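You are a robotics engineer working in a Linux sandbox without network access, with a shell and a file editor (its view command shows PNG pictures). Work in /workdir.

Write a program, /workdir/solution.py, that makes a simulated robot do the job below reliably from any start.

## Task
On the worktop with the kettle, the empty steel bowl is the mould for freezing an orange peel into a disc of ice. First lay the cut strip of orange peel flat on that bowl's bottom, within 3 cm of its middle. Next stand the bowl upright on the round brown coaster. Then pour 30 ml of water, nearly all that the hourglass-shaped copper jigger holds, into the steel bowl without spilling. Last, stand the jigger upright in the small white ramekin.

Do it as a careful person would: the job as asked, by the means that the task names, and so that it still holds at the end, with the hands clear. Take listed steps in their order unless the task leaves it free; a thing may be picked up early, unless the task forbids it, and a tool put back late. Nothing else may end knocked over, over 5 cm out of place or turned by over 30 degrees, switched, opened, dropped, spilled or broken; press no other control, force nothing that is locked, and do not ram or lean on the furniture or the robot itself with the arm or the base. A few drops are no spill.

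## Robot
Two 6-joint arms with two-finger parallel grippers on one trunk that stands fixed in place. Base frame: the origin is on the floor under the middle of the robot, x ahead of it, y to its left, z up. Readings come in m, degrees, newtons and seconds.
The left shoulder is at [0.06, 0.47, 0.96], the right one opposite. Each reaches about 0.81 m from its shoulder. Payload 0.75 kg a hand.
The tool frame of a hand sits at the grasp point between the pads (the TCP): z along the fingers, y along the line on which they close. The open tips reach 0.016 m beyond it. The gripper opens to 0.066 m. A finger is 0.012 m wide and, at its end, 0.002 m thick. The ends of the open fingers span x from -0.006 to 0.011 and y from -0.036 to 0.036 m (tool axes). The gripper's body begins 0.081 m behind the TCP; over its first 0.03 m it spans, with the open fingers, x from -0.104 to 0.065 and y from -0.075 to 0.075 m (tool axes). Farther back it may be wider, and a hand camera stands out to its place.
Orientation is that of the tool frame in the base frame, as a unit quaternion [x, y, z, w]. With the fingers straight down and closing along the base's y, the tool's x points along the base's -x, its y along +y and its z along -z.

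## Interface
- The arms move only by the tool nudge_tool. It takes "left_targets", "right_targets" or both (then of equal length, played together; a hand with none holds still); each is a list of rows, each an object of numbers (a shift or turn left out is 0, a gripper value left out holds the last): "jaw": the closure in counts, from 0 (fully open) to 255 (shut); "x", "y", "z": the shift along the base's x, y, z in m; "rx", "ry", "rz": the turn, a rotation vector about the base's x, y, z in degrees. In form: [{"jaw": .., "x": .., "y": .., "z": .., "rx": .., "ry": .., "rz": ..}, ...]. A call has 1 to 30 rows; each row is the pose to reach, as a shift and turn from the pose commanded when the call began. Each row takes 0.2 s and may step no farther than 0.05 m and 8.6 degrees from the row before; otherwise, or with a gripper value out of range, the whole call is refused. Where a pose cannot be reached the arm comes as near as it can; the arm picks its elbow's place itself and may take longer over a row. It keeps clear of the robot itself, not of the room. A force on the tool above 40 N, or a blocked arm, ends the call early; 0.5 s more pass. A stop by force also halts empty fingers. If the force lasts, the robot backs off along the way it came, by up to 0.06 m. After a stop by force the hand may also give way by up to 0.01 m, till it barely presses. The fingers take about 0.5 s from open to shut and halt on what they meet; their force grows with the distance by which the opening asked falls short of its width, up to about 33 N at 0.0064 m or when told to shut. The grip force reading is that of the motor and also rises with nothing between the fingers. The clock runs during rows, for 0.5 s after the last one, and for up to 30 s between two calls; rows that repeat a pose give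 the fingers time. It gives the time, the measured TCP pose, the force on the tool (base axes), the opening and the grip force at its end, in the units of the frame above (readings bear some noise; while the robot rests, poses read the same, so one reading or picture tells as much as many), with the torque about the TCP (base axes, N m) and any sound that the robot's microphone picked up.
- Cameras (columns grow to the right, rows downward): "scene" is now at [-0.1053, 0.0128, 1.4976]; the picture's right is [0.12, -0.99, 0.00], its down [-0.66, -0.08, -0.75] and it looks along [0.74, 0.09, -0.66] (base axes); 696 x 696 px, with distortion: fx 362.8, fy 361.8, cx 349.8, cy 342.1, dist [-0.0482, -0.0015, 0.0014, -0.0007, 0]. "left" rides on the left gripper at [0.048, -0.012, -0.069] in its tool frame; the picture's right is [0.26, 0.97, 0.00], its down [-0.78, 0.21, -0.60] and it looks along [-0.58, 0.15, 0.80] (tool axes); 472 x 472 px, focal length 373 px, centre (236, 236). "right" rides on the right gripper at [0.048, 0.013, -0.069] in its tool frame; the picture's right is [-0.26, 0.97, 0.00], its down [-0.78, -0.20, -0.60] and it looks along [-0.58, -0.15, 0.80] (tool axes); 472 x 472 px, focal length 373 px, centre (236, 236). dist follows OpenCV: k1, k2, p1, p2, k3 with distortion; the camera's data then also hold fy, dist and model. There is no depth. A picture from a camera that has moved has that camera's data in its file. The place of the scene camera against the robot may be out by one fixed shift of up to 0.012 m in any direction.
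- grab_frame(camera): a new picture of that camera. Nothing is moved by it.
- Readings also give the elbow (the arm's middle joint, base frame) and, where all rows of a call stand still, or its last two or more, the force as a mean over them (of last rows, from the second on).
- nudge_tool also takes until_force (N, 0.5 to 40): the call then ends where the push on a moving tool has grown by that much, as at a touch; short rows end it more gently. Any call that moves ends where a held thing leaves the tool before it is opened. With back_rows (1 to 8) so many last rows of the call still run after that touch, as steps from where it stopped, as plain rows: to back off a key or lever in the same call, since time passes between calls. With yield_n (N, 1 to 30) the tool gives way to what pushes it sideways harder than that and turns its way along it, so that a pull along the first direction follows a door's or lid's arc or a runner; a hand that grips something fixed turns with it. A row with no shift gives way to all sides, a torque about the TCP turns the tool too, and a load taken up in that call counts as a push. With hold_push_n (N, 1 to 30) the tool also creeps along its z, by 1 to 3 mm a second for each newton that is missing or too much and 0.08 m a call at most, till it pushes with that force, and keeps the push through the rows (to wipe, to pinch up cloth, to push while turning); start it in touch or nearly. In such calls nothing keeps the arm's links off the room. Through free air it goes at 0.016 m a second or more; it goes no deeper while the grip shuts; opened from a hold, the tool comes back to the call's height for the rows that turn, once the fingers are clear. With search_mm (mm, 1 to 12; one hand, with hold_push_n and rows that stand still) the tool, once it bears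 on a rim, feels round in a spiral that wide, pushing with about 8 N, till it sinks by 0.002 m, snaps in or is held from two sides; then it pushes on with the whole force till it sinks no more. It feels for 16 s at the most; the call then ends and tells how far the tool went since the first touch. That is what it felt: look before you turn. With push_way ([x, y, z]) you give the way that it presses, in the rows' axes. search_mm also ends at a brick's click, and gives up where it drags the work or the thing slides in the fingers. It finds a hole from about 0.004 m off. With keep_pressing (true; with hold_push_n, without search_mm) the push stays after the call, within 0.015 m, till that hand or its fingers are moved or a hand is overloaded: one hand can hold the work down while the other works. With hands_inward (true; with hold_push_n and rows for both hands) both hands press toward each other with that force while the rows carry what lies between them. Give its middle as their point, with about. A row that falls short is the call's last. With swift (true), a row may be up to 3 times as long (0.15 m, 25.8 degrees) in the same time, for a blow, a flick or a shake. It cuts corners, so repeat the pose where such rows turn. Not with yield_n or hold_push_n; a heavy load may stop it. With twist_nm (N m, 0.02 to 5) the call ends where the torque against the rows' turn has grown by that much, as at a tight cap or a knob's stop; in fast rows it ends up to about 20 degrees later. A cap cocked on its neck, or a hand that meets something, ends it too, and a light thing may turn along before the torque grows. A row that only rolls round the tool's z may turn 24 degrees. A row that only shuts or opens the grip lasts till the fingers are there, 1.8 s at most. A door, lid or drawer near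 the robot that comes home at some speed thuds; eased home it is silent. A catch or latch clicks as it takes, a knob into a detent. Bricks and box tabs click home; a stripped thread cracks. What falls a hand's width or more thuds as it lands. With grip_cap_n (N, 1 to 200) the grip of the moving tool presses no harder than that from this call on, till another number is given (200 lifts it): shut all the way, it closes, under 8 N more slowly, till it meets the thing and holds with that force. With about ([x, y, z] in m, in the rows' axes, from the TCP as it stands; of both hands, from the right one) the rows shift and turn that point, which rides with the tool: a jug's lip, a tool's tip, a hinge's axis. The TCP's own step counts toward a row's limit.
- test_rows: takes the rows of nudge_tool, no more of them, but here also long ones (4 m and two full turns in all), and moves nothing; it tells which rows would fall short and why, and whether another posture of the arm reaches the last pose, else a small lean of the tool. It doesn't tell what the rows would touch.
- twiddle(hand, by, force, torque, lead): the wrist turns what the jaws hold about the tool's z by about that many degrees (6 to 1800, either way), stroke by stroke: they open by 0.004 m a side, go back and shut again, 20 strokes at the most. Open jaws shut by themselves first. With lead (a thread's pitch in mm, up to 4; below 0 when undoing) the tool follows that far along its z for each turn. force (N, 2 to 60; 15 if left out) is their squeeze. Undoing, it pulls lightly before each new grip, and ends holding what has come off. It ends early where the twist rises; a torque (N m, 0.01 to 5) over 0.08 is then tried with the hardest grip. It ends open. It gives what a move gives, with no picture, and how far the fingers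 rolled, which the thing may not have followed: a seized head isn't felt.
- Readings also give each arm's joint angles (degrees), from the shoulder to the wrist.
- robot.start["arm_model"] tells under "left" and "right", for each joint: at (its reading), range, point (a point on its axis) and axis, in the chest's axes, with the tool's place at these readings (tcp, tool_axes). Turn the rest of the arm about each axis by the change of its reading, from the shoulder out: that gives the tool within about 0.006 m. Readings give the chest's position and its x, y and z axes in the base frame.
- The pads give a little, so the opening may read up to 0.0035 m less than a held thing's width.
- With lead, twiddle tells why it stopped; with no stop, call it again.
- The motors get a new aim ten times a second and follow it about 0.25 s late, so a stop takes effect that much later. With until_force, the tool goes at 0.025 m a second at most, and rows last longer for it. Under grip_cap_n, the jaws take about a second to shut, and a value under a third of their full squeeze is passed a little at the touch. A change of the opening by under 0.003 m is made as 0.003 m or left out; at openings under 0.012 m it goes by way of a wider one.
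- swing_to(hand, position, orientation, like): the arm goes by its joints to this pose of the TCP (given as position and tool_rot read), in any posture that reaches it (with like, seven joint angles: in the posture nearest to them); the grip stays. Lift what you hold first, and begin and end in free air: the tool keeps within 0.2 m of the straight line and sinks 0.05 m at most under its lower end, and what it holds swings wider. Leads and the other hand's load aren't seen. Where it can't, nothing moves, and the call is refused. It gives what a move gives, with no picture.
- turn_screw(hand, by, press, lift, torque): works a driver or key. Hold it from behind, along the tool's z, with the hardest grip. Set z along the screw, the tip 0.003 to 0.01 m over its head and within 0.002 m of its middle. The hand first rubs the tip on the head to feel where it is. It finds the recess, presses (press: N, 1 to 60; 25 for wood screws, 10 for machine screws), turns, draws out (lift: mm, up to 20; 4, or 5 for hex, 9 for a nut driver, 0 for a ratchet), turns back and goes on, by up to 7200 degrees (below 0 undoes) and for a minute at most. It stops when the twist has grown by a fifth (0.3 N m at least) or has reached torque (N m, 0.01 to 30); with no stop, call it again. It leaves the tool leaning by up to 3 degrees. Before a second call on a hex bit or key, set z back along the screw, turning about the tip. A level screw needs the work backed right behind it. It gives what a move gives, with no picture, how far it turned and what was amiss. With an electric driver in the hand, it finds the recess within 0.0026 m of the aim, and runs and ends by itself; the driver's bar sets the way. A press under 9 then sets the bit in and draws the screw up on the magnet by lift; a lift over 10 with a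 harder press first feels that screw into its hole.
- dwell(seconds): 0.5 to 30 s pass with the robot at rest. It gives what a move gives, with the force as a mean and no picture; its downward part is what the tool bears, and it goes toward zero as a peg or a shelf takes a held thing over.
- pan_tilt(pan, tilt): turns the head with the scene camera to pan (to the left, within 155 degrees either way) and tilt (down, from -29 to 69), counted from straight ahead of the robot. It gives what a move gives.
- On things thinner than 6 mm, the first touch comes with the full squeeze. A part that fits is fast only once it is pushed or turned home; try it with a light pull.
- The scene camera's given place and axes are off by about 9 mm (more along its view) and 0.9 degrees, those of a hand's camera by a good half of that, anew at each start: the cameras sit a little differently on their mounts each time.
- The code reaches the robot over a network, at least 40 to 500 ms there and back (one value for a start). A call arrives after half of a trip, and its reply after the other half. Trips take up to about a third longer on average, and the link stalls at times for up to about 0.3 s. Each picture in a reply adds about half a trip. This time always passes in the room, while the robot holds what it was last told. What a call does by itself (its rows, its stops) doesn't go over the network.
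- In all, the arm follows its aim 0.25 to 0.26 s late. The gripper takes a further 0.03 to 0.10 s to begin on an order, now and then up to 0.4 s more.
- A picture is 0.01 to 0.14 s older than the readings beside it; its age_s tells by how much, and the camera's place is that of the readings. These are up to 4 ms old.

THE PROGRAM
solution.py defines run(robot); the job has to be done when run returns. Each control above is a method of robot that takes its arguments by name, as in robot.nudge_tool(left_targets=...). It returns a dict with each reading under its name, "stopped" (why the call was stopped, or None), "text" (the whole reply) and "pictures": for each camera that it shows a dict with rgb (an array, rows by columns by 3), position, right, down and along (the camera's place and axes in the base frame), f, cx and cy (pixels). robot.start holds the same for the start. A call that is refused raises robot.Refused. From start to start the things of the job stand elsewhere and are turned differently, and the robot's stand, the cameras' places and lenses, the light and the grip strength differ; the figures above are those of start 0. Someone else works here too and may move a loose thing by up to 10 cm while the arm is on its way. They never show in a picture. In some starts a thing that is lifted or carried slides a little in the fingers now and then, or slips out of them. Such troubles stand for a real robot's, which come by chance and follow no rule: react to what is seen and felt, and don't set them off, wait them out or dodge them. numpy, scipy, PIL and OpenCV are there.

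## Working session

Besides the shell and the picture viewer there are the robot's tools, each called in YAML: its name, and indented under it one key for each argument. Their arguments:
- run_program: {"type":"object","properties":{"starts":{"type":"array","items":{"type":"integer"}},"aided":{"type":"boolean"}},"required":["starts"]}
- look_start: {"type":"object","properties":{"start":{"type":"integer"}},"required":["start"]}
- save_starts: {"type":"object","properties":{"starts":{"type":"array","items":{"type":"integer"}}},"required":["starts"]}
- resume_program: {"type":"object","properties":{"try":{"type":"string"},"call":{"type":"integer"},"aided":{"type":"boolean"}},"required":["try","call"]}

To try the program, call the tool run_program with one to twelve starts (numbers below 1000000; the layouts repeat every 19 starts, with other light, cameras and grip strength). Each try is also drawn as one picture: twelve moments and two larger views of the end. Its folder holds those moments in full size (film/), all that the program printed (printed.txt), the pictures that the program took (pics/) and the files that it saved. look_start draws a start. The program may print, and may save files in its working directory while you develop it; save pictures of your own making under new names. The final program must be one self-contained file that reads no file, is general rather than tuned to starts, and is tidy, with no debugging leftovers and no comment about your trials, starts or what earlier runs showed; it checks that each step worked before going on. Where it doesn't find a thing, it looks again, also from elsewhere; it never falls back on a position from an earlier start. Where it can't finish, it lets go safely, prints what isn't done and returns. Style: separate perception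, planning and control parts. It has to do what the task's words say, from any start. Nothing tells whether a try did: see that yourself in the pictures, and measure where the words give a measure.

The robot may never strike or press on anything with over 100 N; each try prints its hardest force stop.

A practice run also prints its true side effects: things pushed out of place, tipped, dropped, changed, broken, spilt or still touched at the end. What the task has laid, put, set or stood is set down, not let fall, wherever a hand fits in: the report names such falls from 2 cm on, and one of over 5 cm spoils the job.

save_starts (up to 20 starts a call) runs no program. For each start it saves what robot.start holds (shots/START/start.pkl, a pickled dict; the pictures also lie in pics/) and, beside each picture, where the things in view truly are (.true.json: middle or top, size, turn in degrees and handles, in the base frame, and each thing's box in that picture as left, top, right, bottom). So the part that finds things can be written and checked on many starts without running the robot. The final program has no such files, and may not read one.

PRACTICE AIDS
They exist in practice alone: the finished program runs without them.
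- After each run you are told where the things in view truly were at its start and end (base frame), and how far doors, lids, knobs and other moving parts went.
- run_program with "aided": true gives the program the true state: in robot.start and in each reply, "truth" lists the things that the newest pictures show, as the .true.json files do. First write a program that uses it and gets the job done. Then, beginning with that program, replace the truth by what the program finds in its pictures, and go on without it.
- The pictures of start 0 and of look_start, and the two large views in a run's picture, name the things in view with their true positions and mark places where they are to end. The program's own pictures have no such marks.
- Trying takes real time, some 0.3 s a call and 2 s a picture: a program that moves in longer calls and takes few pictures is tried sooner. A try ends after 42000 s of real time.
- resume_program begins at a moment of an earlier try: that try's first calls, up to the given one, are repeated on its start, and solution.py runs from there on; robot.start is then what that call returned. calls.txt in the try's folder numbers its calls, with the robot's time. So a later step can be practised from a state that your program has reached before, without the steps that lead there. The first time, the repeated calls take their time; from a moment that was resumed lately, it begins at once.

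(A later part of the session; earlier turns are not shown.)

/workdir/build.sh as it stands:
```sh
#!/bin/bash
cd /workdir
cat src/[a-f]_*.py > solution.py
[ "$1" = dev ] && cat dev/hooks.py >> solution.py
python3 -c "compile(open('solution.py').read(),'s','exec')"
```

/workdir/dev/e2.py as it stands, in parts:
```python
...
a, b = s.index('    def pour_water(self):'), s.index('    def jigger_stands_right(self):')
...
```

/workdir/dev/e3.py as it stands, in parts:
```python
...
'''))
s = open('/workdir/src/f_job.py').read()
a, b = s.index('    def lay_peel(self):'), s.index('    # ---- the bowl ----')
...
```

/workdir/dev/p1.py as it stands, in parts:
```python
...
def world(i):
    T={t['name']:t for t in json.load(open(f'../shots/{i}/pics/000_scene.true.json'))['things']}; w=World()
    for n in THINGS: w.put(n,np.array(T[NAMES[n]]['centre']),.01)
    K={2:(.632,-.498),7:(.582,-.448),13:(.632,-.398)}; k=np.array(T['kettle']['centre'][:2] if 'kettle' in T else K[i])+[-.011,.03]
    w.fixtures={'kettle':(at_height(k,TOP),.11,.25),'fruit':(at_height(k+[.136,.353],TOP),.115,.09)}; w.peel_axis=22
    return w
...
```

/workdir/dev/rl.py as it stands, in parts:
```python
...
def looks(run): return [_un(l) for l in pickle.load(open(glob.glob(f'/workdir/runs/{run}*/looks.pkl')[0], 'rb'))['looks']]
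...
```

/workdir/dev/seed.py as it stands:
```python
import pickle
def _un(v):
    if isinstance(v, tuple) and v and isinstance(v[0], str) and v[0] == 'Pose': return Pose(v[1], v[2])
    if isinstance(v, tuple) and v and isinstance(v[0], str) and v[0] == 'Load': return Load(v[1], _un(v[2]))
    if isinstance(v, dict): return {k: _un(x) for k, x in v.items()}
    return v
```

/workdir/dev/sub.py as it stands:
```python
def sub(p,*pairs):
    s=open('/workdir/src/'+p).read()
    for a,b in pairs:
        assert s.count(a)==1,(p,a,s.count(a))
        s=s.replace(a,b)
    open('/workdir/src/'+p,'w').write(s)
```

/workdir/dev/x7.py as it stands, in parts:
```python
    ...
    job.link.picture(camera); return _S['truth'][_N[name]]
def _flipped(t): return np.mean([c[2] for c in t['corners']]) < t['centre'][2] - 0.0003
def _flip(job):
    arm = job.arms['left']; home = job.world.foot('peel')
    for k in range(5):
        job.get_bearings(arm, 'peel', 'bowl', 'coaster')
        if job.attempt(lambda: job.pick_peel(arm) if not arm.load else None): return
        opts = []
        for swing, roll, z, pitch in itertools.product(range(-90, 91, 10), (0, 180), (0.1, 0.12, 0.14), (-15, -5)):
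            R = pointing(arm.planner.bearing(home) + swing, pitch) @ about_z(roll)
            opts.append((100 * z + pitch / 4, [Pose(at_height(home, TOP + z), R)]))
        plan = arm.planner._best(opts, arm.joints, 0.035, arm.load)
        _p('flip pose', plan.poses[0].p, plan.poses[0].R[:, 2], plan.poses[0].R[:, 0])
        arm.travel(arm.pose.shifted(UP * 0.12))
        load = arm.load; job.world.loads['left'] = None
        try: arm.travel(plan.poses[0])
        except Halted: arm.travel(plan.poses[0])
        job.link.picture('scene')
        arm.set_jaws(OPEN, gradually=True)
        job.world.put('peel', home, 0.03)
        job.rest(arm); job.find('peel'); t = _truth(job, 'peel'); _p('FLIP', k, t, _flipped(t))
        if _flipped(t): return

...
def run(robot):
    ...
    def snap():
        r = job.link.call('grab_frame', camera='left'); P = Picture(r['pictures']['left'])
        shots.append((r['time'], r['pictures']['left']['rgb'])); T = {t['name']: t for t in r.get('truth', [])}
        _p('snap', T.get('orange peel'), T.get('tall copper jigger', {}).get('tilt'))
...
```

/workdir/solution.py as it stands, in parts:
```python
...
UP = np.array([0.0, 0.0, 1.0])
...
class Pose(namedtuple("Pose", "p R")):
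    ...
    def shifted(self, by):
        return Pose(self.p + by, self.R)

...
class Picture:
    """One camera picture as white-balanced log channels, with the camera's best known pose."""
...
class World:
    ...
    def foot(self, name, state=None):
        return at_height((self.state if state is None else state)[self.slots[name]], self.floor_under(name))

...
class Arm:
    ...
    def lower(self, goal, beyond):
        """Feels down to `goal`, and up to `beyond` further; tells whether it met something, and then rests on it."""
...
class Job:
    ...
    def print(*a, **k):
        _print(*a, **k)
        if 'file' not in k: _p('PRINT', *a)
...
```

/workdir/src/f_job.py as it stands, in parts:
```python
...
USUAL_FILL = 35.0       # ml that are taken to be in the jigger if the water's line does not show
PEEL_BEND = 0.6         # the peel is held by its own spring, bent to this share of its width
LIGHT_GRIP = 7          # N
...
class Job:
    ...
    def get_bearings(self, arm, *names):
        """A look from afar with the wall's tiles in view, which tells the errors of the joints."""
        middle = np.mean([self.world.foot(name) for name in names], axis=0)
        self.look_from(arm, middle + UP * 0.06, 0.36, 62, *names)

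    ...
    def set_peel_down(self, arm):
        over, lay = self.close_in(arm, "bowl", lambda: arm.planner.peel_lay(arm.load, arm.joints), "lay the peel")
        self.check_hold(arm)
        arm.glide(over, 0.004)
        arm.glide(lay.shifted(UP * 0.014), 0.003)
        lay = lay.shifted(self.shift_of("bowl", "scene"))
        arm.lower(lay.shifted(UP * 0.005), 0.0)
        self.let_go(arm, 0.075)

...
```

run_program:
  starts: [0,1,2,3,4,5,6,7]
  aided: true

```text
start 0: the program ran to its end; ended at 277 s after 288 calls; force stops 0; side effects: none; picture: runs/033_start0/film.png
truly, at the start (base frame, m): orange peel middle [0.43, 0.08, 0.914]; steel cube bowl middle [0.507, 0.322, 0.938], turned 59.0 degrees; coaster middle [0.525, 0.093, 0.913], turned 162.0 degrees; tall copper jigger middle [0.505, -0.277, 0.971], turned -52.0 degrees; ramekin middle [0.552, -0.078, 0.933], turned -1.0 degrees; kettle switch middle [0.599, -0.503, 0.948], turned to 0.0 degrees (shut 0.0, open 14.0); kettle lid middle [0.673, -0.421, 1.125], turned to -0.0 degrees (shut 0.0, open 82.0); kettle middle [0.682, -0.448, 1.024], turned -70.0 degrees; kettle base middle [0.671, -0.418, 0.921], turned -70.0 degrees
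truly, at the end (base frame, m): orange peel middle [0.431, 0.081, 0.914]; steel cube bowl middle [0.507, 0.322, 0.938], turned 59.0 degrees; coaster middle [0.525, 0.093, 0.913], turned 162.0 degrees; tall copper jigger middle [0.505, -0.277, 0.971], turned -52.0 degrees; ramekin middle [0.552, -0.078, 0.933], turned -1.0 degrees; top sink run drawer middle [0.574, 0.105, 0.787], slid to 0.0 (shut 0.0, open 0.475); orange middle [0.761, -0.047, 0.953]; second sink run drawer middle [0.574, 0.105, 0.641], slid to 0.0 (shut 0.0, open 0.475); kettle switch middle [0.599, -0.503, 0.948], turned to 0.0 degrees (shut 0.0, open 14.0); kettle lid middle [0.673, -0.421, 1.125], turned to -0.0 degrees (shut 0.0, open 82.0); white fruit bowl middle [0.807, -0.065, 0.934], turned -90.0 degrees; orange middle [0.806, -0.111, 0.953]; kettle middle [0.682, -0.448, 1.024], turned -70.0 degrees; orange middle [0.854, -0.049, 0.953]
truly, parts that move: kettle switch turns from 0 (shut) to 14 (open) degrees: 0 at the start, 0 to 0 on the way, 0 at the end; kettle lid turns from 0 (shut) to 82 (open) degrees: -0 at the start, -0 to -0 on the way, -0 at the end; top sink run drawer slides from 0 (shut) to 475 (open) mm: 0 at the start, 0 to 0 on the way, 0 at the end; second sink run drawer slides from 0 (shut) to 475 (open) mm: 0 at the start, 0 to 0 on the way, 0 at the end
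ok

start 1: the program ran to its end; ended at 315 s after 257 calls; force stops 1, the hardest at 42 N; side effects: none; picture: runs/033_start1/film.png
truly, at the start (base frame, m): orange peel middle [0.38, 0.18, 0.914]; steel cube bowl middle [0.559, 0.365, 0.938], turned 94.0 degrees; coaster middle [0.539, 0.169, 0.913], turned 123.0 degrees; tall copper jigger middle [0.314, -0.042, 0.971], turned 5.0 degrees; ramekin middle [0.549, -0.044, 0.933], turned 137.0 degrees; kettle switch middle [0.549, -0.403, 0.948], turned to 0.0 degrees (shut 0.0, open 14.0); kettle lid middle [0.623, -0.321, 1.125], turned to -0.0 degrees (shut 0.0, open 82.0); kettle middle [0.632, -0.348, 1.024], turned -70.0 degrees; kettle base middle [0.621, -0.318, 0.921], turned -70.0 degrees
truly, at the end (base frame, m): orange peel middle [0.386, 0.185, 0.914]; steel cube bowl middle [0.559, 0.365, 0.938], turned 94.0 degrees; coaster middle [0.539, 0.169, 0.913], turned 123.0 degrees; tall copper jigger middle [0.314, -0.042, 0.971], turned 5.0 degrees; ramekin middle [0.549, -0.044, 0.933], turned 137.0 degrees; top sink run drawer middle [0.524, 0.205, 0.787], slid to 0.0 (shut 0.0, open 0.475); orange middle [0.711, 0.053, 0.953]; kettle switch middle [0.549, -0.403, 0.948], turned to 0.0 degrees (shut 0.0, open 14.0); second sink run drawer middle [0.524, 0.205, 0.641], slid to 0.0 (shut 0.0, open 0.475); kettle lid middle [0.623, -0.321, 1.125], turned to -0.0 degrees (shut 0.0, open 82.0); white fruit bowl middle [0.757, 0.035, 0.934], turned -90.0 degrees; orange middle [0.756, -0.011, 0.953]; kettle middle [0.632, -0.348, 1.024], turned -70.0 degrees; orange middle [0.804, 0.051, 0.953]
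truly, parts that move: kettle switch turns from 0 (shut) to 14 (open) degrees: 0 at the start, 0 to 0 on the way, 0 at the end; kettle lid turns from 0 (shut) to 82 (open) degrees: -0 at the start, -0 to -0 on the way, -0 at the end; top sink run drawer slides from 0 (shut) to 475 (open) mm: 0 at the start, 0 to 0 on the way, 0 at the end; second sink run drawer slides from 0 (shut) to 475 (open) mm: 0 at the start, 0 to 0 on the way, 0 at the end
ok

start 2: the program ran to its end; ended at 343 s after 272 calls; force stops 0; side effects: none; picture: runs/033_start2/film.png
truly, at the start (base frame, m): orange peel middle [0.38, 0.03, 0.914]; steel cube bowl middle [0.652, 0.183, 0.938], turned -80.0 degrees; coaster middle [0.46, -0.02, 0.913], turned -14.0 degrees; tall copper jigger middle [0.445, -0.137, 0.971], turned 174.0 degrees; ramekin middle [0.534, -0.245, 0.933], turned -154.0 degrees
truly, at the end (base frame, m): orange peel middle [0.38, 0.031, 0.914]; steel cube bowl middle [0.652, 0.183, 0.938], turned -80.0 degrees; coaster middle [0.46, -0.02, 0.913], turned -14.0 degrees; tall copper jigger middle [0.445, -0.137, 0.971], turned 174.0 degrees; ramekin middle [0.534, -0.245, 0.933], turned -154.0 degrees; top sink run drawer middle [0.524, 0.055, 0.787], slid to 0.0 (shut 0.0, open 0.475); kettle lid middle [0.623, -0.471, 1.125], turned to -0.0 degrees (shut 0.0, open 82.0); kettle switch middle [0.549, -0.553, 0.948], turned to 0.0 degrees (shut 0.0, open 14.0); orange middle [0.711, -0.097, 0.953]; second sink run drawer middle [0.524, 0.055, 0.641], slid to 0.0 (shut 0.0, open 0.475); kettle middle [0.632, -0.498, 1.024], turned -70.0 degrees; white fruit bowl middle [0.757, -0.115, 0.934], turned -90.0 degrees; kettle base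 middle [0.621, -0.468, 0.921], turned -70.0 degrees; orange middle [0.756, -0.161, 0.953]; orange middle [0.804, -0.099, 0.953]
truly, parts that move: kettle lid turns from 0 (shut) to 82 (open) degrees: -0 at the start, -0 to -0 on the way, -0 at the end; kettle switch turns from 0 (shut) to 14 (open) degrees: 0 at the start, 0 to 0 on the way, 0 at the end; top sink run drawer slides from 0 (shut) to 475 (open) mm: 0 at the start, 0 to 0 on the way, 0 at the end; second sink run drawer slides from 0 (shut) to 475 (open) mm: 0 at the start, 0 to 0 on the way, 0 at the end
ok

start 3: the program ran to its end; ended at 316 s after 253 calls; force stops 0; side effects: none; picture: runs/033_start3/film.png
truly, at the start (base frame, m): orange peel middle [0.33, 0.13, 0.914]; steel cube bowl middle [0.559, 0.32, 0.938], turned 36.0 degrees; coaster middle [0.507, 0.085, 0.913], turned -64.0 degrees; tall copper jigger middle [0.383, 0.009, 0.971], turned -66.0 degrees; ramekin middle [0.518, -0.147, 0.933], turned 149.0 degrees; kettle switch middle [0.499, -0.453, 0.948], turned to 0.0 degrees (shut 0.0, open 14.0); kettle lid middle [0.573, -0.371, 1.125], turned to -0.0 degrees (shut 0.0, open 82.0); kettle middle [0.582, -0.398, 1.024], turned -70.0 degrees; kettle base middle [0.571, -0.368, 0.921], turned -70.0 degrees; top sink run drawer middle [0.474, 0.155, 0.787], slid to 0.0 (shut 0.0, open 0.475)
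truly, at the end (base frame, m): orange peel middle [0.337, 0.136, 0.914]; steel cube bowl middle [0.559, 0.32, 0.938], turned 36.0 degrees; coaster middle [0.507, 0.085, 0.913], turned -64.0 degrees; tall copper jigger middle [0.383, 0.009, 0.971], turned -66.0 degrees; ramekin middle [0.518, -0.147, 0.933], turned 149.0 degrees; top sink run drawer middle [0.474, 0.155, 0.787], slid to 0.0 (shut 0.0, open 0.475); kettle switch middle [0.499, -0.453, 0.948], turned to 0.0 degrees (shut 0.0, open 14.0); kettle lid middle [0.573, -0.371, 1.125], turned to -0.0 degrees (shut 0.0, open 82.0); orange middle [0.661, 0.003, 0.953]; kettle middle [0.582, -0.398, 1.024], turned -70.0 degrees; second sink run drawer middle [0.474, 0.155, 0.641], slid to 0.0 (shut 0.0, open 0.475); white fruit bowl middle [0.707, -0.015, 0.934], turned -90.0 degrees; kettle base middle [0.571, -0.368, 0.921], turned -70.0 degrees; orange middle [0.706, -0.061, 0.953]; orange middle [0.754, 0.001, 0.953]
truly, parts that move: kettle switch turns from 0 (shut) to 14 (open) degrees: 0 at the start, 0 to 0 on the way, 0 at the end; kettle lid turns from 0 (shut) to 82 (open) degrees: -0 at the start, -0 to -0 on the way, -0 at the end; top sink run drawer slides from 0 (shut) to 475 (open) mm: 0 at the start, 0 to 0 on the way, 0 at the end; second sink run drawer slides from 0 (shut) to 475 (open) mm: 0 at the start, 0 to 0 on the way, 0 at the end
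ok

start 4: the program ran to its end; ended at 241 s after 248 calls; force stops 0; side effects: none; picture: runs/033_start4/film.png
truly, at the start (base frame, m): orange peel middle [0.33, 0.13, 0.914]; steel cube bowl middle [0.472, 0.373, 0.938], turned -148.0 degrees; coaster middle [0.47, 0.01, 0.913], turned 111.0 degrees; tall copper jigger middle [0.339, 0.005, 0.971], turned -27.0 degrees; ramekin middle [0.514, -0.121, 0.933], turned 93.0 degrees; kettle switch middle [0.499, -0.453, 0.948], turned to 0.0 degrees (shut 0.0, open 14.0); kettle lid middle [0.573, -0.371, 1.125], turned to -0.0 degrees (shut 0.0, open 82.0); kettle middle [0.582, -0.398, 1.024], turned -70.0 degrees; kettle base middle [0.571, -0.368, 0.921], turned -70.0 degrees; top sink run drawer middle [0.474, 0.155, 0.787], slid to 0.0 (shut 0.0, open 0.475)
truly, at the end (base frame, m): orange peel middle [0.33, 0.131, 0.914]; steel cube bowl middle [0.472, 0.373, 0.938], turned -148.0 degrees; coaster middle [0.47, 0.01, 0.913], turned 111.0 degrees; tall copper jigger middle [0.339, 0.005, 0.971], turned -27.0 degrees; ramekin middle [0.514, -0.121, 0.933], turned 93.0 degrees; top sink run drawer middle [0.474, 0.155, 0.787], slid to 0.0 (shut 0.0, open 0.475); kettle switch middle [0.499, -0.453, 0.948], turned to 0.0 degrees (shut 0.0, open 14.0); kettle lid middle [0.573, -0.371, 1.125], turned to -0.0 degrees (shut 0.0, open 82.0); orange middle [0.661, 0.003, 0.953]; kettle middle [0.582, -0.398, 1.024], turned -70.0 degrees; second sink run drawer middle [0.474, 0.155, 0.641], slid to 0.0 (shut 0.0, open 0.475); kettle base middle [0.571, -0.368, 0.921], turned -70.0 degrees; white fruit bowl middle [0.707, -0.015, 0.934], turned -90.0 degrees; orange middle [0.706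, -0.061, 0.953]; orange middle [0.754, 0.001, 0.953]
truly, parts that move: kettle switch turns from 0 (shut) to 14 (open) degrees: 0 at the start, 0 to 0 on the way, 0 at the end; kettle lid turns from 0 (shut) to 82 (open) degrees: -0 at the start, -0 to -0 on the way, -0 at the end; top sink run drawer slides from 0 (shut) to 475 (open) mm: 0 at the start, 0 to 0 on the way, 0 at the end; second sink run drawer slides from 0 (shut) to 475 (open) mm: 0 at the start, 0 to 0 on the way, 0 at the end
ok

start 5: the program ran to its end; ended at 261 s after 260 calls; force stops 0; side effects: none; picture: runs/033_start5/film.png
truly, at the start (base frame, m): orange peel middle [0.33, 0.13, 0.914]; steel cube bowl middle [0.521, 0.354, 0.938], turned -12.0 degrees; coaster middle [0.338, -0.003, 0.913], turned -153.0 degrees; tall copper jigger middle [0.442, -0.166, 0.971], turned -164.0 degrees; ramekin middle [0.535, -0.116, 0.933], turned -3.0 degrees; kettle switch middle [0.499, -0.453, 0.948], turned to 0.0 degrees (shut 0.0, open 14.0); kettle lid middle [0.573, -0.371, 1.125], turned to -0.0 degrees (shut 0.0, open 82.0); kettle middle [0.582, -0.398, 1.024], turned -70.0 degrees; kettle base middle [0.571, -0.368, 0.921], turned -70.0 degrees; top sink run drawer middle [0.474, 0.155, 0.787], slid to 0.0 (shut 0.0, open 0.475)
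truly, at the end (base frame, m): orange peel middle [0.328, 0.103, 0.914]; steel cube bowl middle [0.521, 0.354, 0.938], turned -12.0 degrees; coaster middle [0.338, -0.003, 0.913], turned -153.0 degrees; tall copper jigger middle [0.442, -0.166, 0.971], turned -164.0 degrees; ramekin middle [0.535, -0.116, 0.933], turned -3.0 degrees; top sink run drawer middle [0.474, 0.155, 0.787], slid to 0.0 (shut 0.0, open 0.475); kettle switch middle [0.499, -0.453, 0.948], turned to 0.0 degrees (shut 0.0, open 14.0); kettle lid middle [0.573, -0.371, 1.125], turned to -0.0 degrees (shut 0.0, open 82.0); orange middle [0.661, 0.003, 0.953]; kettle middle [0.582, -0.398, 1.024], turned -70.0 degrees; second sink run drawer middle [0.474, 0.155, 0.641], slid to 0.0 (shut 0.0, open 0.475); kettle base middle [0.571, -0.368, 0.921], turned -70.0 degrees; white fruit bowl middle [0.707, -0.015, 0.934], turned -90.0 degrees; orange middle [0.706, -0.061, 0.953]; orange middle [0.754, 0.001, 0.953]
truly, parts that move: kettle switch turns from 0 (shut) to 14 (open) degrees: 0 at the start, 0 to 0 on the way, 0 at the end; kettle lid turns from 0 (shut) to 82 (open) degrees: -0 at the start, -0 to -0 on the way, -0 at the end; top sink run drawer slides from 0 (shut) to 475 (open) mm: 0 at the start, 0 to 0 on the way, 0 at the end; second sink run drawer slides from 0 (shut) to 475 (open) mm: 0 at the start, 0 to 0 on the way, 0 at the end
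ok

start 6: the program ran to its end; ended at 285 s after 278 calls; force stops 0; side effects: none; picture: runs/033_start6/film.png
truly, at the start (base frame, m): orange peel middle [0.43, 0.13, 0.914]; steel cube bowl middle [0.436, 0.286, 0.938], turned -103.0 degrees; coaster middle [0.542, 0.069, 0.913], turned 68.0 degrees; tall copper jigger middle [0.467, -0.111, 0.971], turned 77.0 degrees; ramekin middle [0.603, -0.097, 0.933], turned 126.0 degrees; kettle switch middle [0.599, -0.453, 0.948], turned to 0.0 degrees (shut 0.0, open 14.0); kettle lid middle [0.673, -0.371, 1.125], turned to -0.0 degrees (shut 0.0, open 82.0); kettle middle [0.682, -0.398, 1.024], turned -70.0 degrees
truly, at the end (base frame, m): orange peel middle [0.434, 0.133, 0.914]; steel cube bowl middle [0.436, 0.286, 0.938], turned -103.0 degrees; coaster middle [0.542, 0.069, 0.913], turned 68.0 degrees; tall copper jigger middle [0.467, -0.111, 0.971], turned 77.0 degrees; ramekin middle [0.603, -0.097, 0.933], turned 126.0 degrees; top sink run drawer middle [0.574, 0.155, 0.787], slid to 0.0 (shut 0.0, open 0.475); orange middle [0.761, 0.003, 0.953]; second sink run drawer middle [0.574, 0.155, 0.641], slid to 0.0 (shut 0.0, open 0.475); kettle switch middle [0.599, -0.453, 0.948], turned to 0.0 degrees (shut 0.0, open 14.0); white fruit bowl middle [0.807, -0.015, 0.934], turned -90.0 degrees; orange middle [0.806, -0.061, 0.953]; kettle lid middle [0.673, -0.371, 1.125], turned to -0.0 degrees (shut 0.0, open 82.0); orange middle [0.854, 0.001, 0.953]; kettle middle [0.682, -0.398, 1.024], turned -70.0 degrees
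truly, parts that move: kettle switch turns from 0 (shut) to 14 (open) degrees: 0 at the start, 0 to 0 on the way, 0 at the end; kettle lid turns from 0 (shut) to 82 (open) degrees: -0 at the start, -0 to -0 on the way, -0 at the end; top sink run drawer slides from 0 (shut) to 475 (open) mm: 0 at the start, 0 to 0 on the way, 0 at the end; second sink run drawer slides from 0 (shut) to 475 (open) mm: 0 at the start, 0 to 0 on the way, 0 at the end
ok

start 7: the program ran to its end; ended at 297 s after 273 calls; force stops 0; side effects: none; picture: runs/033_start7/film.png
truly, at the start (base frame, m): orange peel middle [0.33, 0.08, 0.914]; steel cube bowl middle [0.356, 0.212, 0.938], turned -155.0 degrees; coaster middle [0.464, -0.004, 0.913], turned 12.0 degrees; tall copper jigger middle [0.295, -0.258, 0.971], turned 82.0 degrees; ramekin middle [0.492, -0.164, 0.933], turned -91.0 degrees; top sink run drawer middle [0.474, 0.105, 0.787], slid to 0.0 (shut 0.0, open 0.475); kettle lid middle [0.572, -0.421, 1.125], turned to -0.0 degrees (shut 0.0, open 82.0)
truly, at the end (base frame, m): orange peel middle [0.333, 0.078, 0.914]; steel cube bowl middle [0.36, 0.222, 0.938], turned -153.0 degrees; coaster middle [0.464, -0.004, 0.913], turned 12.0 degrees; tall copper jigger middle [0.295, -0.258, 0.971], turned 82.0 degrees; ramekin middle [0.492, -0.164, 0.933], turned -91.0 degrees; top sink run drawer middle [0.474, 0.105, 0.787], slid to 0.0 (shut 0.0, open 0.475); kettle switch middle [0.499, -0.503, 0.948], turned to 0.0 degrees (shut 0.0, open 14.0); kettle lid middle [0.572, -0.421, 1.125], turned to -0.0 degrees (shut 0.0, open 82.0); kettle middle [0.582, -0.448, 1.024], turned -70.0 degrees; orange middle [0.661, -0.047, 0.953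]; second sink run drawer middle [0.474, 0.105, 0.641], slid to 0.0 (shut 0.0, open 0.475); kettle base middle [0.571, -0.418, 0.921], turned -70.0 degrees; white fruit bowl middle [0.707, -0.065, 0.934], turned -90.0 degrees; orange middle [0.706, -0.112, 0.953]; orange middle [0.754, -0.049, 0.953]
truly, parts that move: top sink run drawer slides from 0 (shut) to 475 (open) mm: 0 at the start, 0 to 0 on the way, 0 at the end; kettle lid turns from 0 (shut) to 82 (open) degrees: -0 at the start, -0 to -0 on the way, -0 at the end; kettle switch turns from 0 (shut) to 14 (open) degrees: 0 at the start, 0 to 0 on the way, 0 at the end; second sink run drawer slides from 0 (shut) to 475 (open) mm: 0 at the start, 0 to 0 on the way, 0 at the end; tap spout turns from 0 (shut) to 60 (open) degrees: 0 at the start, 0 to 0 on the way, 0 at the end
ok
```

```bash
cd /workdir; grep -H CYC runs/033*/dev.txt | sed 's/runs.033_start//; s/.dev.txt:[^C]*CYC//' | sort -k3,3n -k5,5n
```

```text
0 w 26 h 1 | shut 32.3 4.6 lift 26.2 0.7 low 26.9 3.9 | hang -6 top 4 | met 1 z 5.8 zc 3 | flick (1 6) | ['lift']
2 w 26 h 1 | shut 31.6 4.3 lift 24.8 1.1 low 25.8 2.9 | hang -8 top 3 | met 1 z 4.6 zc 4 | flick (-2 -0) | ['lift', 'lower']
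4 w 26 h 1 | shut 32.0 4.6 lift 26.2 1.3 low 27.8 7.7 | hang -5 top 7 | met 1 z 3.5 zc 3 | flick (2 10) | ['lower']
5 w 26 h 1 | shut 32.0 4.8 lift 24.8 0.9 low 28.6 8.2 | hang -5 top 6 | met 0 z 1.8 zc 3 | flick (-0 -0) | ['lift']
6 w 26 h 1 | shut 31.9 5.0 lift 25.1 1.0 low 26.2 2.9 | hang -6 top 4 | met 1 z 6.7 zc 4 | flick (-0 7) | ['lift']
0 w 26 h 5 | shut 33.0 5.1 lift 25.0 1.3 low 25.6 1.8 | hang -5 top 7 | met 1 z 8.8 zc 5 | flick (1 5) | ['lift']
1 w 26 h 5 | shut 32.6 4.2 lift 25.4 1.7 low 26.6 6.0 | hang -5 top 6 | met 0 z 5.2 zc 4 | flick (-5 17) | ['lift']
2 w 26 h 5 | shut 24.5 0.0 lift 24.5 0.0 low 24.5 0.1 | hang -36 top -31 | met 0 z 5.6 zc 4 | flick (0 0) | []
3 w 26 h 5 | shut 30.6 5.2 lift 25.5 1.4 low 26.7 5.4 | hang -5 top 7 | met 0 z 5.5 zc 3 | flick (0 3) | ['lift']
5 w 26 h 5 | shut 32.6 4.6 lift 24.1 1.1 low 25.8 6.8 | hang -5 top 7 | met 0 z 5.1 zc 3 | flick (-2 7) | ['lift']
7 w 26 h 5 | shut 31.0 6.5 lift 25.0 1.3 low 26.2 5.3 | hang -5 top 7 | met 0 z 5.8 zc 4 | flick (-1 0) | ['lift']
1 w 26 h 10 | shut 33.1 5.0 lift 25.7 1.6 low 25.9 1.5 | hang -6 top 6 | met 0 z 10.3 zc 5 | flick (4 -2) | ['lift']
3 w 26 h 10 | shut 33.1 4.3 lift 25.7 0.8 low 25.9 1.0 | hang -6 top 7 | met 0 z 10.8 zc 5 | flick (-1 6) | ['lift']
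4 w 26 h 10 | shut 30.4 6.3 lift 24.3 0.8 low 24.3 1.8 | hang -4 top 7 | met 0 z 10.3 zc 7 | flick (3 2) | ['lift']
6 w 26 h 10 | shut 31.2 6.1 lift 25.8 1.3 low 25.8 1.3 | hang -5 top 8 | met 1 z 12.5 zc 8 | flick (1 -0) | ['lift']
7 w 26 h 10 | shut 32.2 5.3 lift 25.8 1.2 low 26.4 3.0 | hang -6 top 7 | met 0 z 8.5 zc 4 | flick (-0 5) | ['lift']
0 w 30 h 1 | shut 28.8 0.1 lift 28.8 0.1 low 29.1 0.1 | hang -14 top -9 | met 1 z 0.7 zc 4 | flick (-1 0) | []
1 w 30 h 1 | shut 31.7 5.3 lift 30.2 0.5 low 31.7 5.7 | hang -3 top 8 | met 0 z -0.3 zc 3 | flick (-4 3) | ['open']
2 w 30 h 1 | shut 32.0 4.5 lift 29.2 0.3 low 30.9 5.0 | hang -6 top 3 | met 0 z 0.1 zc 3 | flick (1 -0) | ['lift']
5 w 30 h 1 | shut 35.0 4.5 lift 29.2 0.6 low 30.6 5.6 | hang -4 top 7 | met 0 z 2.0 zc 3 | flick (3 1) | ['lift']
7 w 30 h 1 | shut 30.6 1.1 lift 28.5 0.8 low 30.1 5.8 | hang -3 top 7 | met 0 z 1.9 zc 3 | flick (-1 2) | ['shut']
1 w 30 h 5 | shut 31.0 5.5 lift 29.7 0.7 low 30.8 4.5 | hang -5 top 6 | met 0 z 3.8 zc 3 | flick (1 2) | ['lift']
3 w 30 h 5 | shut 31.5 5.7 lift 30.0 0.6 low 30.6 2.8 | hang -3 top 8 | met 0 z 5.3 zc 4 | flick (-0 1) | ['lift']
7 w 30 h 5 | shut 30.6 5.8 lift 29.8 1.1 low 30.2 2.4 | hang -6 top 4 | met 0 z 5.4 zc 4 | flick (-0 6) | ['lift']
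0 w 30 h 10 | shut 30.7 6.5 lift 29.8 0.9 low 29.8 0.2 | hang -3 top 7 | met 1 z 10.4 zc 8 | flick (-2 2) | ['lift', 'lift']
4 w 30 h 10 | shut 29.1 4.4 lift 28.5 1.1 low 28.5 0.5 | hang -4 top 7 | met 0 z 10.0 zc 7 | flick (-1 3) | ['shut']
5 w 30 h 10 | shut 30.9 5.3 lift 29.9 0.4 low 29.9 0.9 | hang -3 top 7 | met 0 z 9.8 zc 7 | flick (4 -27) | ['lift']
6 w 30 h 10 | shut 31.5 4.9 lift 29.3 1.0 low 29.6 1.4 | hang -4 top 8 | met 0 z 7.4 zc 4 | flick (3 -20) | ['lift']
1 w 33 h 1 | shut 32.9 4.4 lift 31.9 0.9 low 33.1 4.1 | hang -4 top 6 | met 0 z 0.0 zc 3 | flick (7 15) | ['shut']
2 w 33 h 1 | shut 34.0 3.0 lift 33.0 0.9 low 33.7 2.8 | hang -5 top 4 | met 0 z 1.3 zc 3 | flick (1 -1) | ['lift']
3 w 33 h 1 | shut 33.7 3.8 lift 32.9 1.2 low 33.7 3.7 | hang -4 top 7 | met 0 z 0.8 zc 3 | flick (1 1) | ['lift']
7 w 33 h 1 | shut 33.4 4.0 lift 32.3 1.3 low 33.4 3.5 | hang -4 top 5 | met 0 z 1.5 zc 3 | flick (-1 2) | ['lift']
0 w 33 h 5 | shut 33.0 4.1 lift 31.7 0.4 low 32.6 3.2 | hang -4 top 7 | met 0 z 3.6 zc 3 | flick (0 1) | ['shut']
3 w 33 h 5 | shut 33.4 4.8 lift 32.2 0.5 low 32.9 3.4 | hang -4 top 7 | met 0 z 4.0 zc 3 | flick (-0 1) | ['lift']
4 w 33 h 5 | shut 32.3 3.3 lift 31.4 0.4 low 31.7 2.0 | hang -2 top 7 | met 0 z 4.0 zc 4 | flick (2 5) | ['shut']
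6 w 33 h 5 | shut 33.4 3.3 lift 32.7 0.8 low 33.1 1.6 | hang -4 top 4 | met 0 z 4.6 zc 4 | flick (-0 4) | ['lift']
0 w 33 h 10 | shut 33.9 2.8 lift 33.3 0.4 low 33.0 0.3 | hang -2 top 6 | met 0 z 10.2 zc 5 | flick (1 3) | ['carry']
2 w 33 h 10 | shut 32.6 2.7 lift 32.0 0.2 low 32.0 0.7 | hang -6 top 5 | met 0 z 8.3 zc 5 | flick (2 -22) | []
4 w 33 h 10 | shut 33.0 4.8 lift 31.7 0.6 low 31.7 0.8 | hang -5 top 5 | met 0 z 9.3 zc 5 | flick (1 4) | ['shut']
5 w 33 h 10 | shut 33.0 3.6 lift 32.0 0.1 low 32.0 0.4 | hang -2 top 7 | met 0 z 8.9 zc 7 | flick (2 2) | ['shut']
6 w 33 h 10 | shut 33.8 3.8 lift 32.7 0.6 low 32.7 0.9 | hang -3 top 6 | met 0 z 10.7 zc 8 | flick (-1 4) | ['lift']
1 w 35 h 1 | shut 34.6 3.1 lift 33.8 0.2 low 34.4 2.3 | hang -5 top 5 | met 0 z 1.4 zc 3 | flick (-0 -0) | []
3 w 35 h 1 | shut 34.1 3.6 lift 33.1 0.5 low 34.1 3.4 | hang -3 top 7 | met 0 z 0.6 zc 3 | flick (-0 1) | []
4 w 35 h 1 | shut 34.9 2.9 lift 34.2 0.3 low 34.6 1.7 | hang -0 top 8 | met 0 z 0.8 zc 3 | flick (-0 -0) | []
6 w 35 h 1 | shut 35.0 2.1 lift 33.8 1.0 low 35.0 3.4 | hang -2 top 8 | met 0 z -0.3 zc 3 | flick (-0 0) | []
7 w 35 h 1 | shut 34.6 3.0 lift 33.8 0.7 low 34.7 4.1 | hang -3 top 7 | met 0 z -0.7 zc 3 | flick (-0 -2) | []
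0 w 35 h 5 | shut 34.6 3.2 lift 33.9 1.1 low 33.9 0.8 | hang -2 top 7 | met 1 z 14.4 zc 12 | flick (2 2) | []
2 w 35 h 5 | shut 34.7 1.0 lift 34.3 0.5 low 34.3 0.1 | hang -4 top 2 | met 0 z 5.1 zc 5 | flick (0 1) | []
4 w 35 h 5 | shut 34.9 4.1 lift 33.9 0.8 low 33.9 0.3 | hang -2 top 7 | met 0 z 6.0 zc 4 | flick (1 0) | ['shut']
5 w 35 h 5 | shut 34.3 2.4 lift 33.7 0.6 low 34.0 2.1 | hang -2 top 7 | met 0 z 1.1 zc 3 | flick (-0 -0) | []
6 w 35 h 5 | shut 35.3 2.2 lift 34.6 0.5 low 34.6 0.5 | hang -3 top 6 | met 1 z 11.4 zc 8 | flick (1 0) | []
1 w 35 h 10 | shut 34.4 3.1 lift 33.7 0.7 low 33.7 0.7 | hang -3 top 7 | met 0 z 8.8 zc 6 | flick (1 4) | []
2 w 35 h 10 | shut 34.7 2.3 lift 34.0 0.6 low 34.0 0.3 | hang -5 top 5 | met 0 z 8.3 zc 6 | flick (-4 -0) | []
3 w 35 h 10 | shut 34.8 3.3 lift 34.1 0.6 low 34.1 0.8 | hang -2 top 7 | met 0 z 9.6 zc 8 | flick (1 -1) | []
5 w 35 h 10 | shut 35.4 2.7 lift 34.7 0.7 low 34.7 0.2 | hang -3 top 7 | met 0 z 10.9 zc 9 | flick (0 2) | ['lift']
7 w 35 h 10 | shut 34.6 2.6 lift 33.9 0.3 low 33.9 0.0 | hang -1 top 8 | met 0 z 9.9 zc 9 | flick (1 0) | []
```

```bash
cd /workdir && grep -B4 -A3 "force on\|4[0-9] N\|by force" runs/033_start1/dev.txt | cut -c1-200 | head -20; grep '!!!' runs/033_start1/dev.txt | sed 's/left_tool_rot[^|]*|//' | cut -c1-190; cd dev && python3 - <<'E'
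from sub import sub
sub('f_job.py', ("PEEL_BEND = 0.6 ", "PEEL_BEND = 0.8 "), ("arm.lower(lay.shifted(UP * 0.005), 0.0)", "arm.lower(lay.shifted(UP * 0.003), 0.0)"))
s=open('x7.py').read()
s=s.replace("shots.append((r['time'], ", "shots.append((job.link.readings['time'], ").replace("; P = Picture(r['pictures']['left'])","")
s=s.replace("home = job.world.foot('peel')\n    for k in range(5):","home = job.world.foot('peel') + [0, 0.04, 0]\n    for k in range(5):").replace("(-15, -5)","(-25, -15, -5)")
s=s.replace("job.get_bearings(arm, 'peel', 'bowl', 'coaster')\n        if job.attempt","if k == 0: job.get_bearings(arm, 'peel', 'bowl', 'coaster')\n        if job.attempt")
s=s.replace("t['centre'][2] - 0.0003","t['centre'][2] - 0.0006")
open('x7.py','w').write(s)
E
cd .. && ./build.sh dev && cat dev/x7.py >> solution.py && cat dev/x7.py
```

```text
[62 81s] !!! time: 81.0 | left_position: [0.3783, 0.1825, 0.9456] |  left_ft_force: [7.4, -7.0, 4.1] | left_wrist_torque: [0.29, 0.19, -0.04] | left_width: 0.0257 | left_gripper_force: 1.0 |
[94 121s] !!! time: 120.8 | left_position: [0.3762, 0.1781, 0.9439] |  left_ft_force: [1.2, -1.9, 1.6] | left_wrist_torque: [0.3, 0.15, -0.03] | left_width: 0.0297 | left_gripper_force: 0.7 
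[126 159s] !!! time: 159.4 | left_position: [0.3815, 0.183, 0.9275] |  left_ft_force: [1.0, 0.8, 1.4] | left_mean force: [0.31, -0.3, 0.51] | left_wrist_torque: [0.2, 0.1, -0.07] | left_widt
[202 250s] !!! time: 250.4 | left_position: [0.3782, 0.1885, 0.9453] |  left_ft_force: [7.6, -6.6, 3.7] | left_wrist_torque: [0.25, 0.21, -0.02] | left_width: 0.0254 | left_gripper_force: 1.
[253 311s] !!! time: 311.4 | left_position: [0.3826, 0.1905, 0.9275] |  left_ft_force: [4.9, -4.4, -0.9] | left_mean force: [-7.15, 6.97, 15.37] | left_wrist_torque: [0.01, -0.15, 0.0] | lef
def _truth(job, name, camera='scene'):
    job.link.picture(camera); return _S['truth'][_N[name]]
def _flipped(t): return np.mean([c[2] for c in t['corners']]) < t['centre'][2] - 0.0006
def _flip(job):
    arm = job.arms['left']; home = job.world.foot('peel') + [0, 0.04, 0]
    for k in range(5):
        if k == 0: job.get_bearings(arm, 'peel', 'bowl', 'coaster')
        if job.attempt(lambda: job.pick_peel(arm) if not arm.load else None): return
        opts = []
        for swing, roll, z, pitch in itertools.product(range(-90, 91, 10), (0, 180), (0.1, 0.12, 0.14), (-25, -15, -5)):
            R = pointing(arm.planner.bearing(home) + swing, pitch) @ about_z(roll)
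            opts.append((100 * z + pitch / 4, [Pose(at_height(home, TOP + z), R)]))
        plan = arm.planner._best(opts, arm.joints, 0.035, arm.load)
        _p('flip pose', plan.poses[0].p, plan.poses[0].R[:, 2], plan.poses[0].R[:, 0])
        arm.travel(arm.pose.shifted(UP * 0.12))
        load = arm.load; job.world.loads['left'] = None
        try: arm.travel(plan.poses[0])
        except Halted: arm.travel(plan.poses[0])
        job.link.picture('scene')
        arm.set_jaws(OPEN, gradually=True)
        job.world.put('peel', home, 0.03)
        job.rest(arm); job.find('peel'); t = _truth(job, 'peel'); _p('FLIP', k, t, _flipped(t))
        if _flipped(t): return

VAR = {364.6: ('flip', 0, .052, 70), 359.2: ('flip', 0, .052, 70), 363.1: ('flip', 3, .052, 70), 365.9: ('flip', 8, .052, 70),
       348.0: ('none', 0, .052, 70), 371.6: ('up', 3, .052, 70), 347.5: ('up', 8, .052, 70), 356.8: ('up', 16, .052, 70),
       368.4: ('up', 4, .016, 0), 398.1: ('up', 3, .058, 110), 337.5: ('up', 0, .052, 70), 336.4: ('up', 6, .045, 150)}
def run(robot):
    global LIP_RADIUS, LIP_ASIDE
    job = _S['job'] = Job(robot)
    f = robot.start['pictures']['scene']['f']; side, secs, radius, aside = VAR[min(VAR, key=lambda k: abs(k - f))]
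    print('variant', side, secs, radius, aside)
    job.attempt(job.survey)
    if side == 'flip': _flip(job)
    if side != 'none': job.attempt(job.lay_peel)
    else: job.get_bearings(job.arms['left'], 'peel', 'bowl', 'coaster')
    job.attempt(job.stand_bowl)
    arm, left = job.arms['right'], job.arms['left']
    job.attempt(lambda: job.pick_jigger(70) if not arm.load else None)
    tilt = tilt_to_keep(max(job.water - POUR - CLINGING, 0.1))
    job.eyes.look('scene', 'bowl'); b = job.world.foot('bowl'); hold = facing(arm.load.pose)
    mount = job.eyes.mounts['left']; R = pointing(-72, 76)
    left.travel(Pose(b + [0.0, 0, 0.02] - R @ mount.to_outer(unit([0, -0.25, 1]) * 0.3), R))
    LIP_RADIUS, LIP_ASIDE = radius, aside
    course, lip = pouring_course(hold, tilt, -60)
    poses = [Pose(b, about_z(43)) @ t for t in course]
    _p('lip', lip, 'tilt', tilt, 'room', joint_room(np.array([joints_for('right', p) for p in poses])))
    arm.travel(poses[0])
    job.eyes.look('scene', 'bowl'); poses = [p.shifted(job.world.foot('bowl') - b) for p in poses]
    def go(ps, pace, stride=24): arm.follow(np.array([arm.joints] + [joints_for('right', p) for p in ps]), pace, stride)
    go(poses[:6], CALM, 6); arm.settle(poses[5], 0.003)
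    shots = []
    def snap():
        r = job.link.call('grab_frame', camera='left')
        shots.append((job.link.readings['time'], r['pictures']['left']['rgb'])); T = {t['name']: t for t in r.get('truth', [])}
        _p('snap', T.get('orange peel'), T.get('tall copper jigger', {}).get('tilt'))
    snap(); job.link.picture('scene')
    if secs == 0: go(poses[6:], QUICK)
    elif secs <= 4: go(poses[6:], 0.27 / (5 * secs - 1))
    else:
        n = 2 if secs <= 8 else 4; path = np.array([joints_for('right', p) for p in poses[5:]]); rows = int(5 * secs / n)
        fine = np.column_stack([np.interp(np.linspace(0, 1, rows * n + 1)[1:], np.linspace(0, 1, len(path)), c) for c in path.T])
        for chunk in np.split(fine, n): arm._pass_through(chunk); snap()
    t0 = job.link.readings['time']; snap()
    for _ in range(2):
        if arm.load_tilt < tilt - 2: go(poses[-1:], SLOW)
    job.link.call('dwell', seconds=1.0); snap()
    go([p.shifted(UP * 0.04) for p in poses[-3:3:-1]], BRISK); snap()
    go([poses[0].shifted(UP * 0.025)], BRISK); snap()
    go([poses[0].shifted([-0.03, -0.14, 0.05])], BRISK); snap()
    while job.link.readings['time'] < t0 + 17: job.link.call('dwell', seconds=1.5); snap()
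    job.link.picture('scene')
    pickle.dump([(t - t0, im) for t, im in shots], open('shots.pkl', 'wb'))
```

```bash
cd /workdir/dev && cat > mock.py <<'E'
"""Smoke test of solution.py from a logged moment with a kinematic stand-in for the robot."""
import sys, os, pickle, glob, copy, numpy as np
from scipy.spatial.transform import Rotation as Ro
def load(run, pick):
    os.makedirs('/tmp/mock', exist_ok=True); os.chdir('/tmp/mock')
    G = {'__name__': 'sol'}; exec(open('/workdir/solution.py').read(), G); exec(open('/workdir/dev/seed.py').read(), G)
    L = [G['_un'](l) for l in pickle.load(open(glob.glob(f'/workdir/runs/{run}*/looks.pkl')[0], 'rb'))['looks']]
    l = pick(L); pics = {x['camera']: x['pic'] for x in L if x['call'] <= l['call']}
    class Robot:
        class Refused(Exception): pass
        def __init__(s): s.start = dict(l['readings'], pictures=pics, stopped=None, text=''); s.r = dict(s.start); s.log = []
        def nudge_tool(s, **k):
            r = s.r = dict(s.r)
            for side in ('left', 'right'):
                if side + '_targets' in k:
                    rows = k[side + '_targets']; assert 1 <= len(rows) <= 30; w = rows[-1]; r['time'] += 0.6 + 0.2 * len(rows)
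                    r[side + '_position'] = list(np.add(r[side + '_position'], [w.get(a, 0) for a in 'xyz']))
                    r[side + '_tool_rot'] = list((Ro.from_rotvec([w.get('r' + a, 0) for a in 'xyz'], degrees=True) * Ro.from_quat(r[side + '_tool_rot'])).as_quat())
                    if 'jaw' in w: r[side + '_width'] = 0.066 * (1 - w['jaw'] / 255)
            return r
        def dwell(s, seconds): s.r = dict(s.r, time=s.r['time'] + seconds); return s.r
        def pan_tilt(s, **k): return s.r
        def grab_frame(s, camera):
            p = dict(pics[camera])
            if camera != 'scene':
                c = G['Pose'](np.array(s.r[camera + '_position']), Ro.from_quat(s.r[camera + '_tool_rot']).as_matrix()) @ l['mounts'][camera]
                p.update(position=c.p, right=c.R[:, 0], down=c.R[:, 1], along=c.R[:, 2], rgb=p['rgb'] * 0 + 100)
            return dict(pictures={camera: p}, stopped=None, text='')
    init = G['Job'].__init__
    def seeded(job, robot):
        init(job, robot); job.world.__dict__.update(copy.deepcopy(l['world'])); job.eyes.mounts = dict(l['mounts']); job.eyes.finger_checks = dict(l['checks']); job.water = 37.0
        job.jigger_arm = next((a for a in job.arms.values() if a.load and a.load.name == 'jigger'), None)
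    G['Job'].__init__ = seeded
    return G, Robot
E
python3 - <<'E'
from mock import *
G, Robot = load('029_start197', lambda L: [l for l in L if l['world']['loads']['right']][0])
G['Job'].attempt = lambda *a: None; G['_flip'] = lambda j: None; G['Job'].get_bearings = lambda *a: None
for v in [('up', 0, .052, 70), ('up', 3, .058, 110), ('up', 16, .052, 70)]:
    G['VAR'] = {1: v}; G['run'](Robot()); print([round(t, 1) for t, _ in pickle.load(open('shots.pkl', 'rb'))])
E
```

```text
variant up 0 0.052 70
[-2.6, 0.0, 1.0, 4.0, 5.8, 7.6, 9.1, 10.6, 12.1, 13.6, 15.1, 16.6, 18.1]
variant up 3 0.058 110
[-3.4, 0.0, 1.0, 4.0, 5.8, 7.6, 9.1, 10.6, 12.1, 13.6, 15.1, 16.6, 18.1]
variant up 16 0.052 70
[-18.4, -13.8, -9.2, -4.6, 0.0, 0.0, 1.0, 4.0, 5.8, 7.6, 9.1, 10.6, 12.1, 13.6, 15.1, 16.6, 18.1]
```

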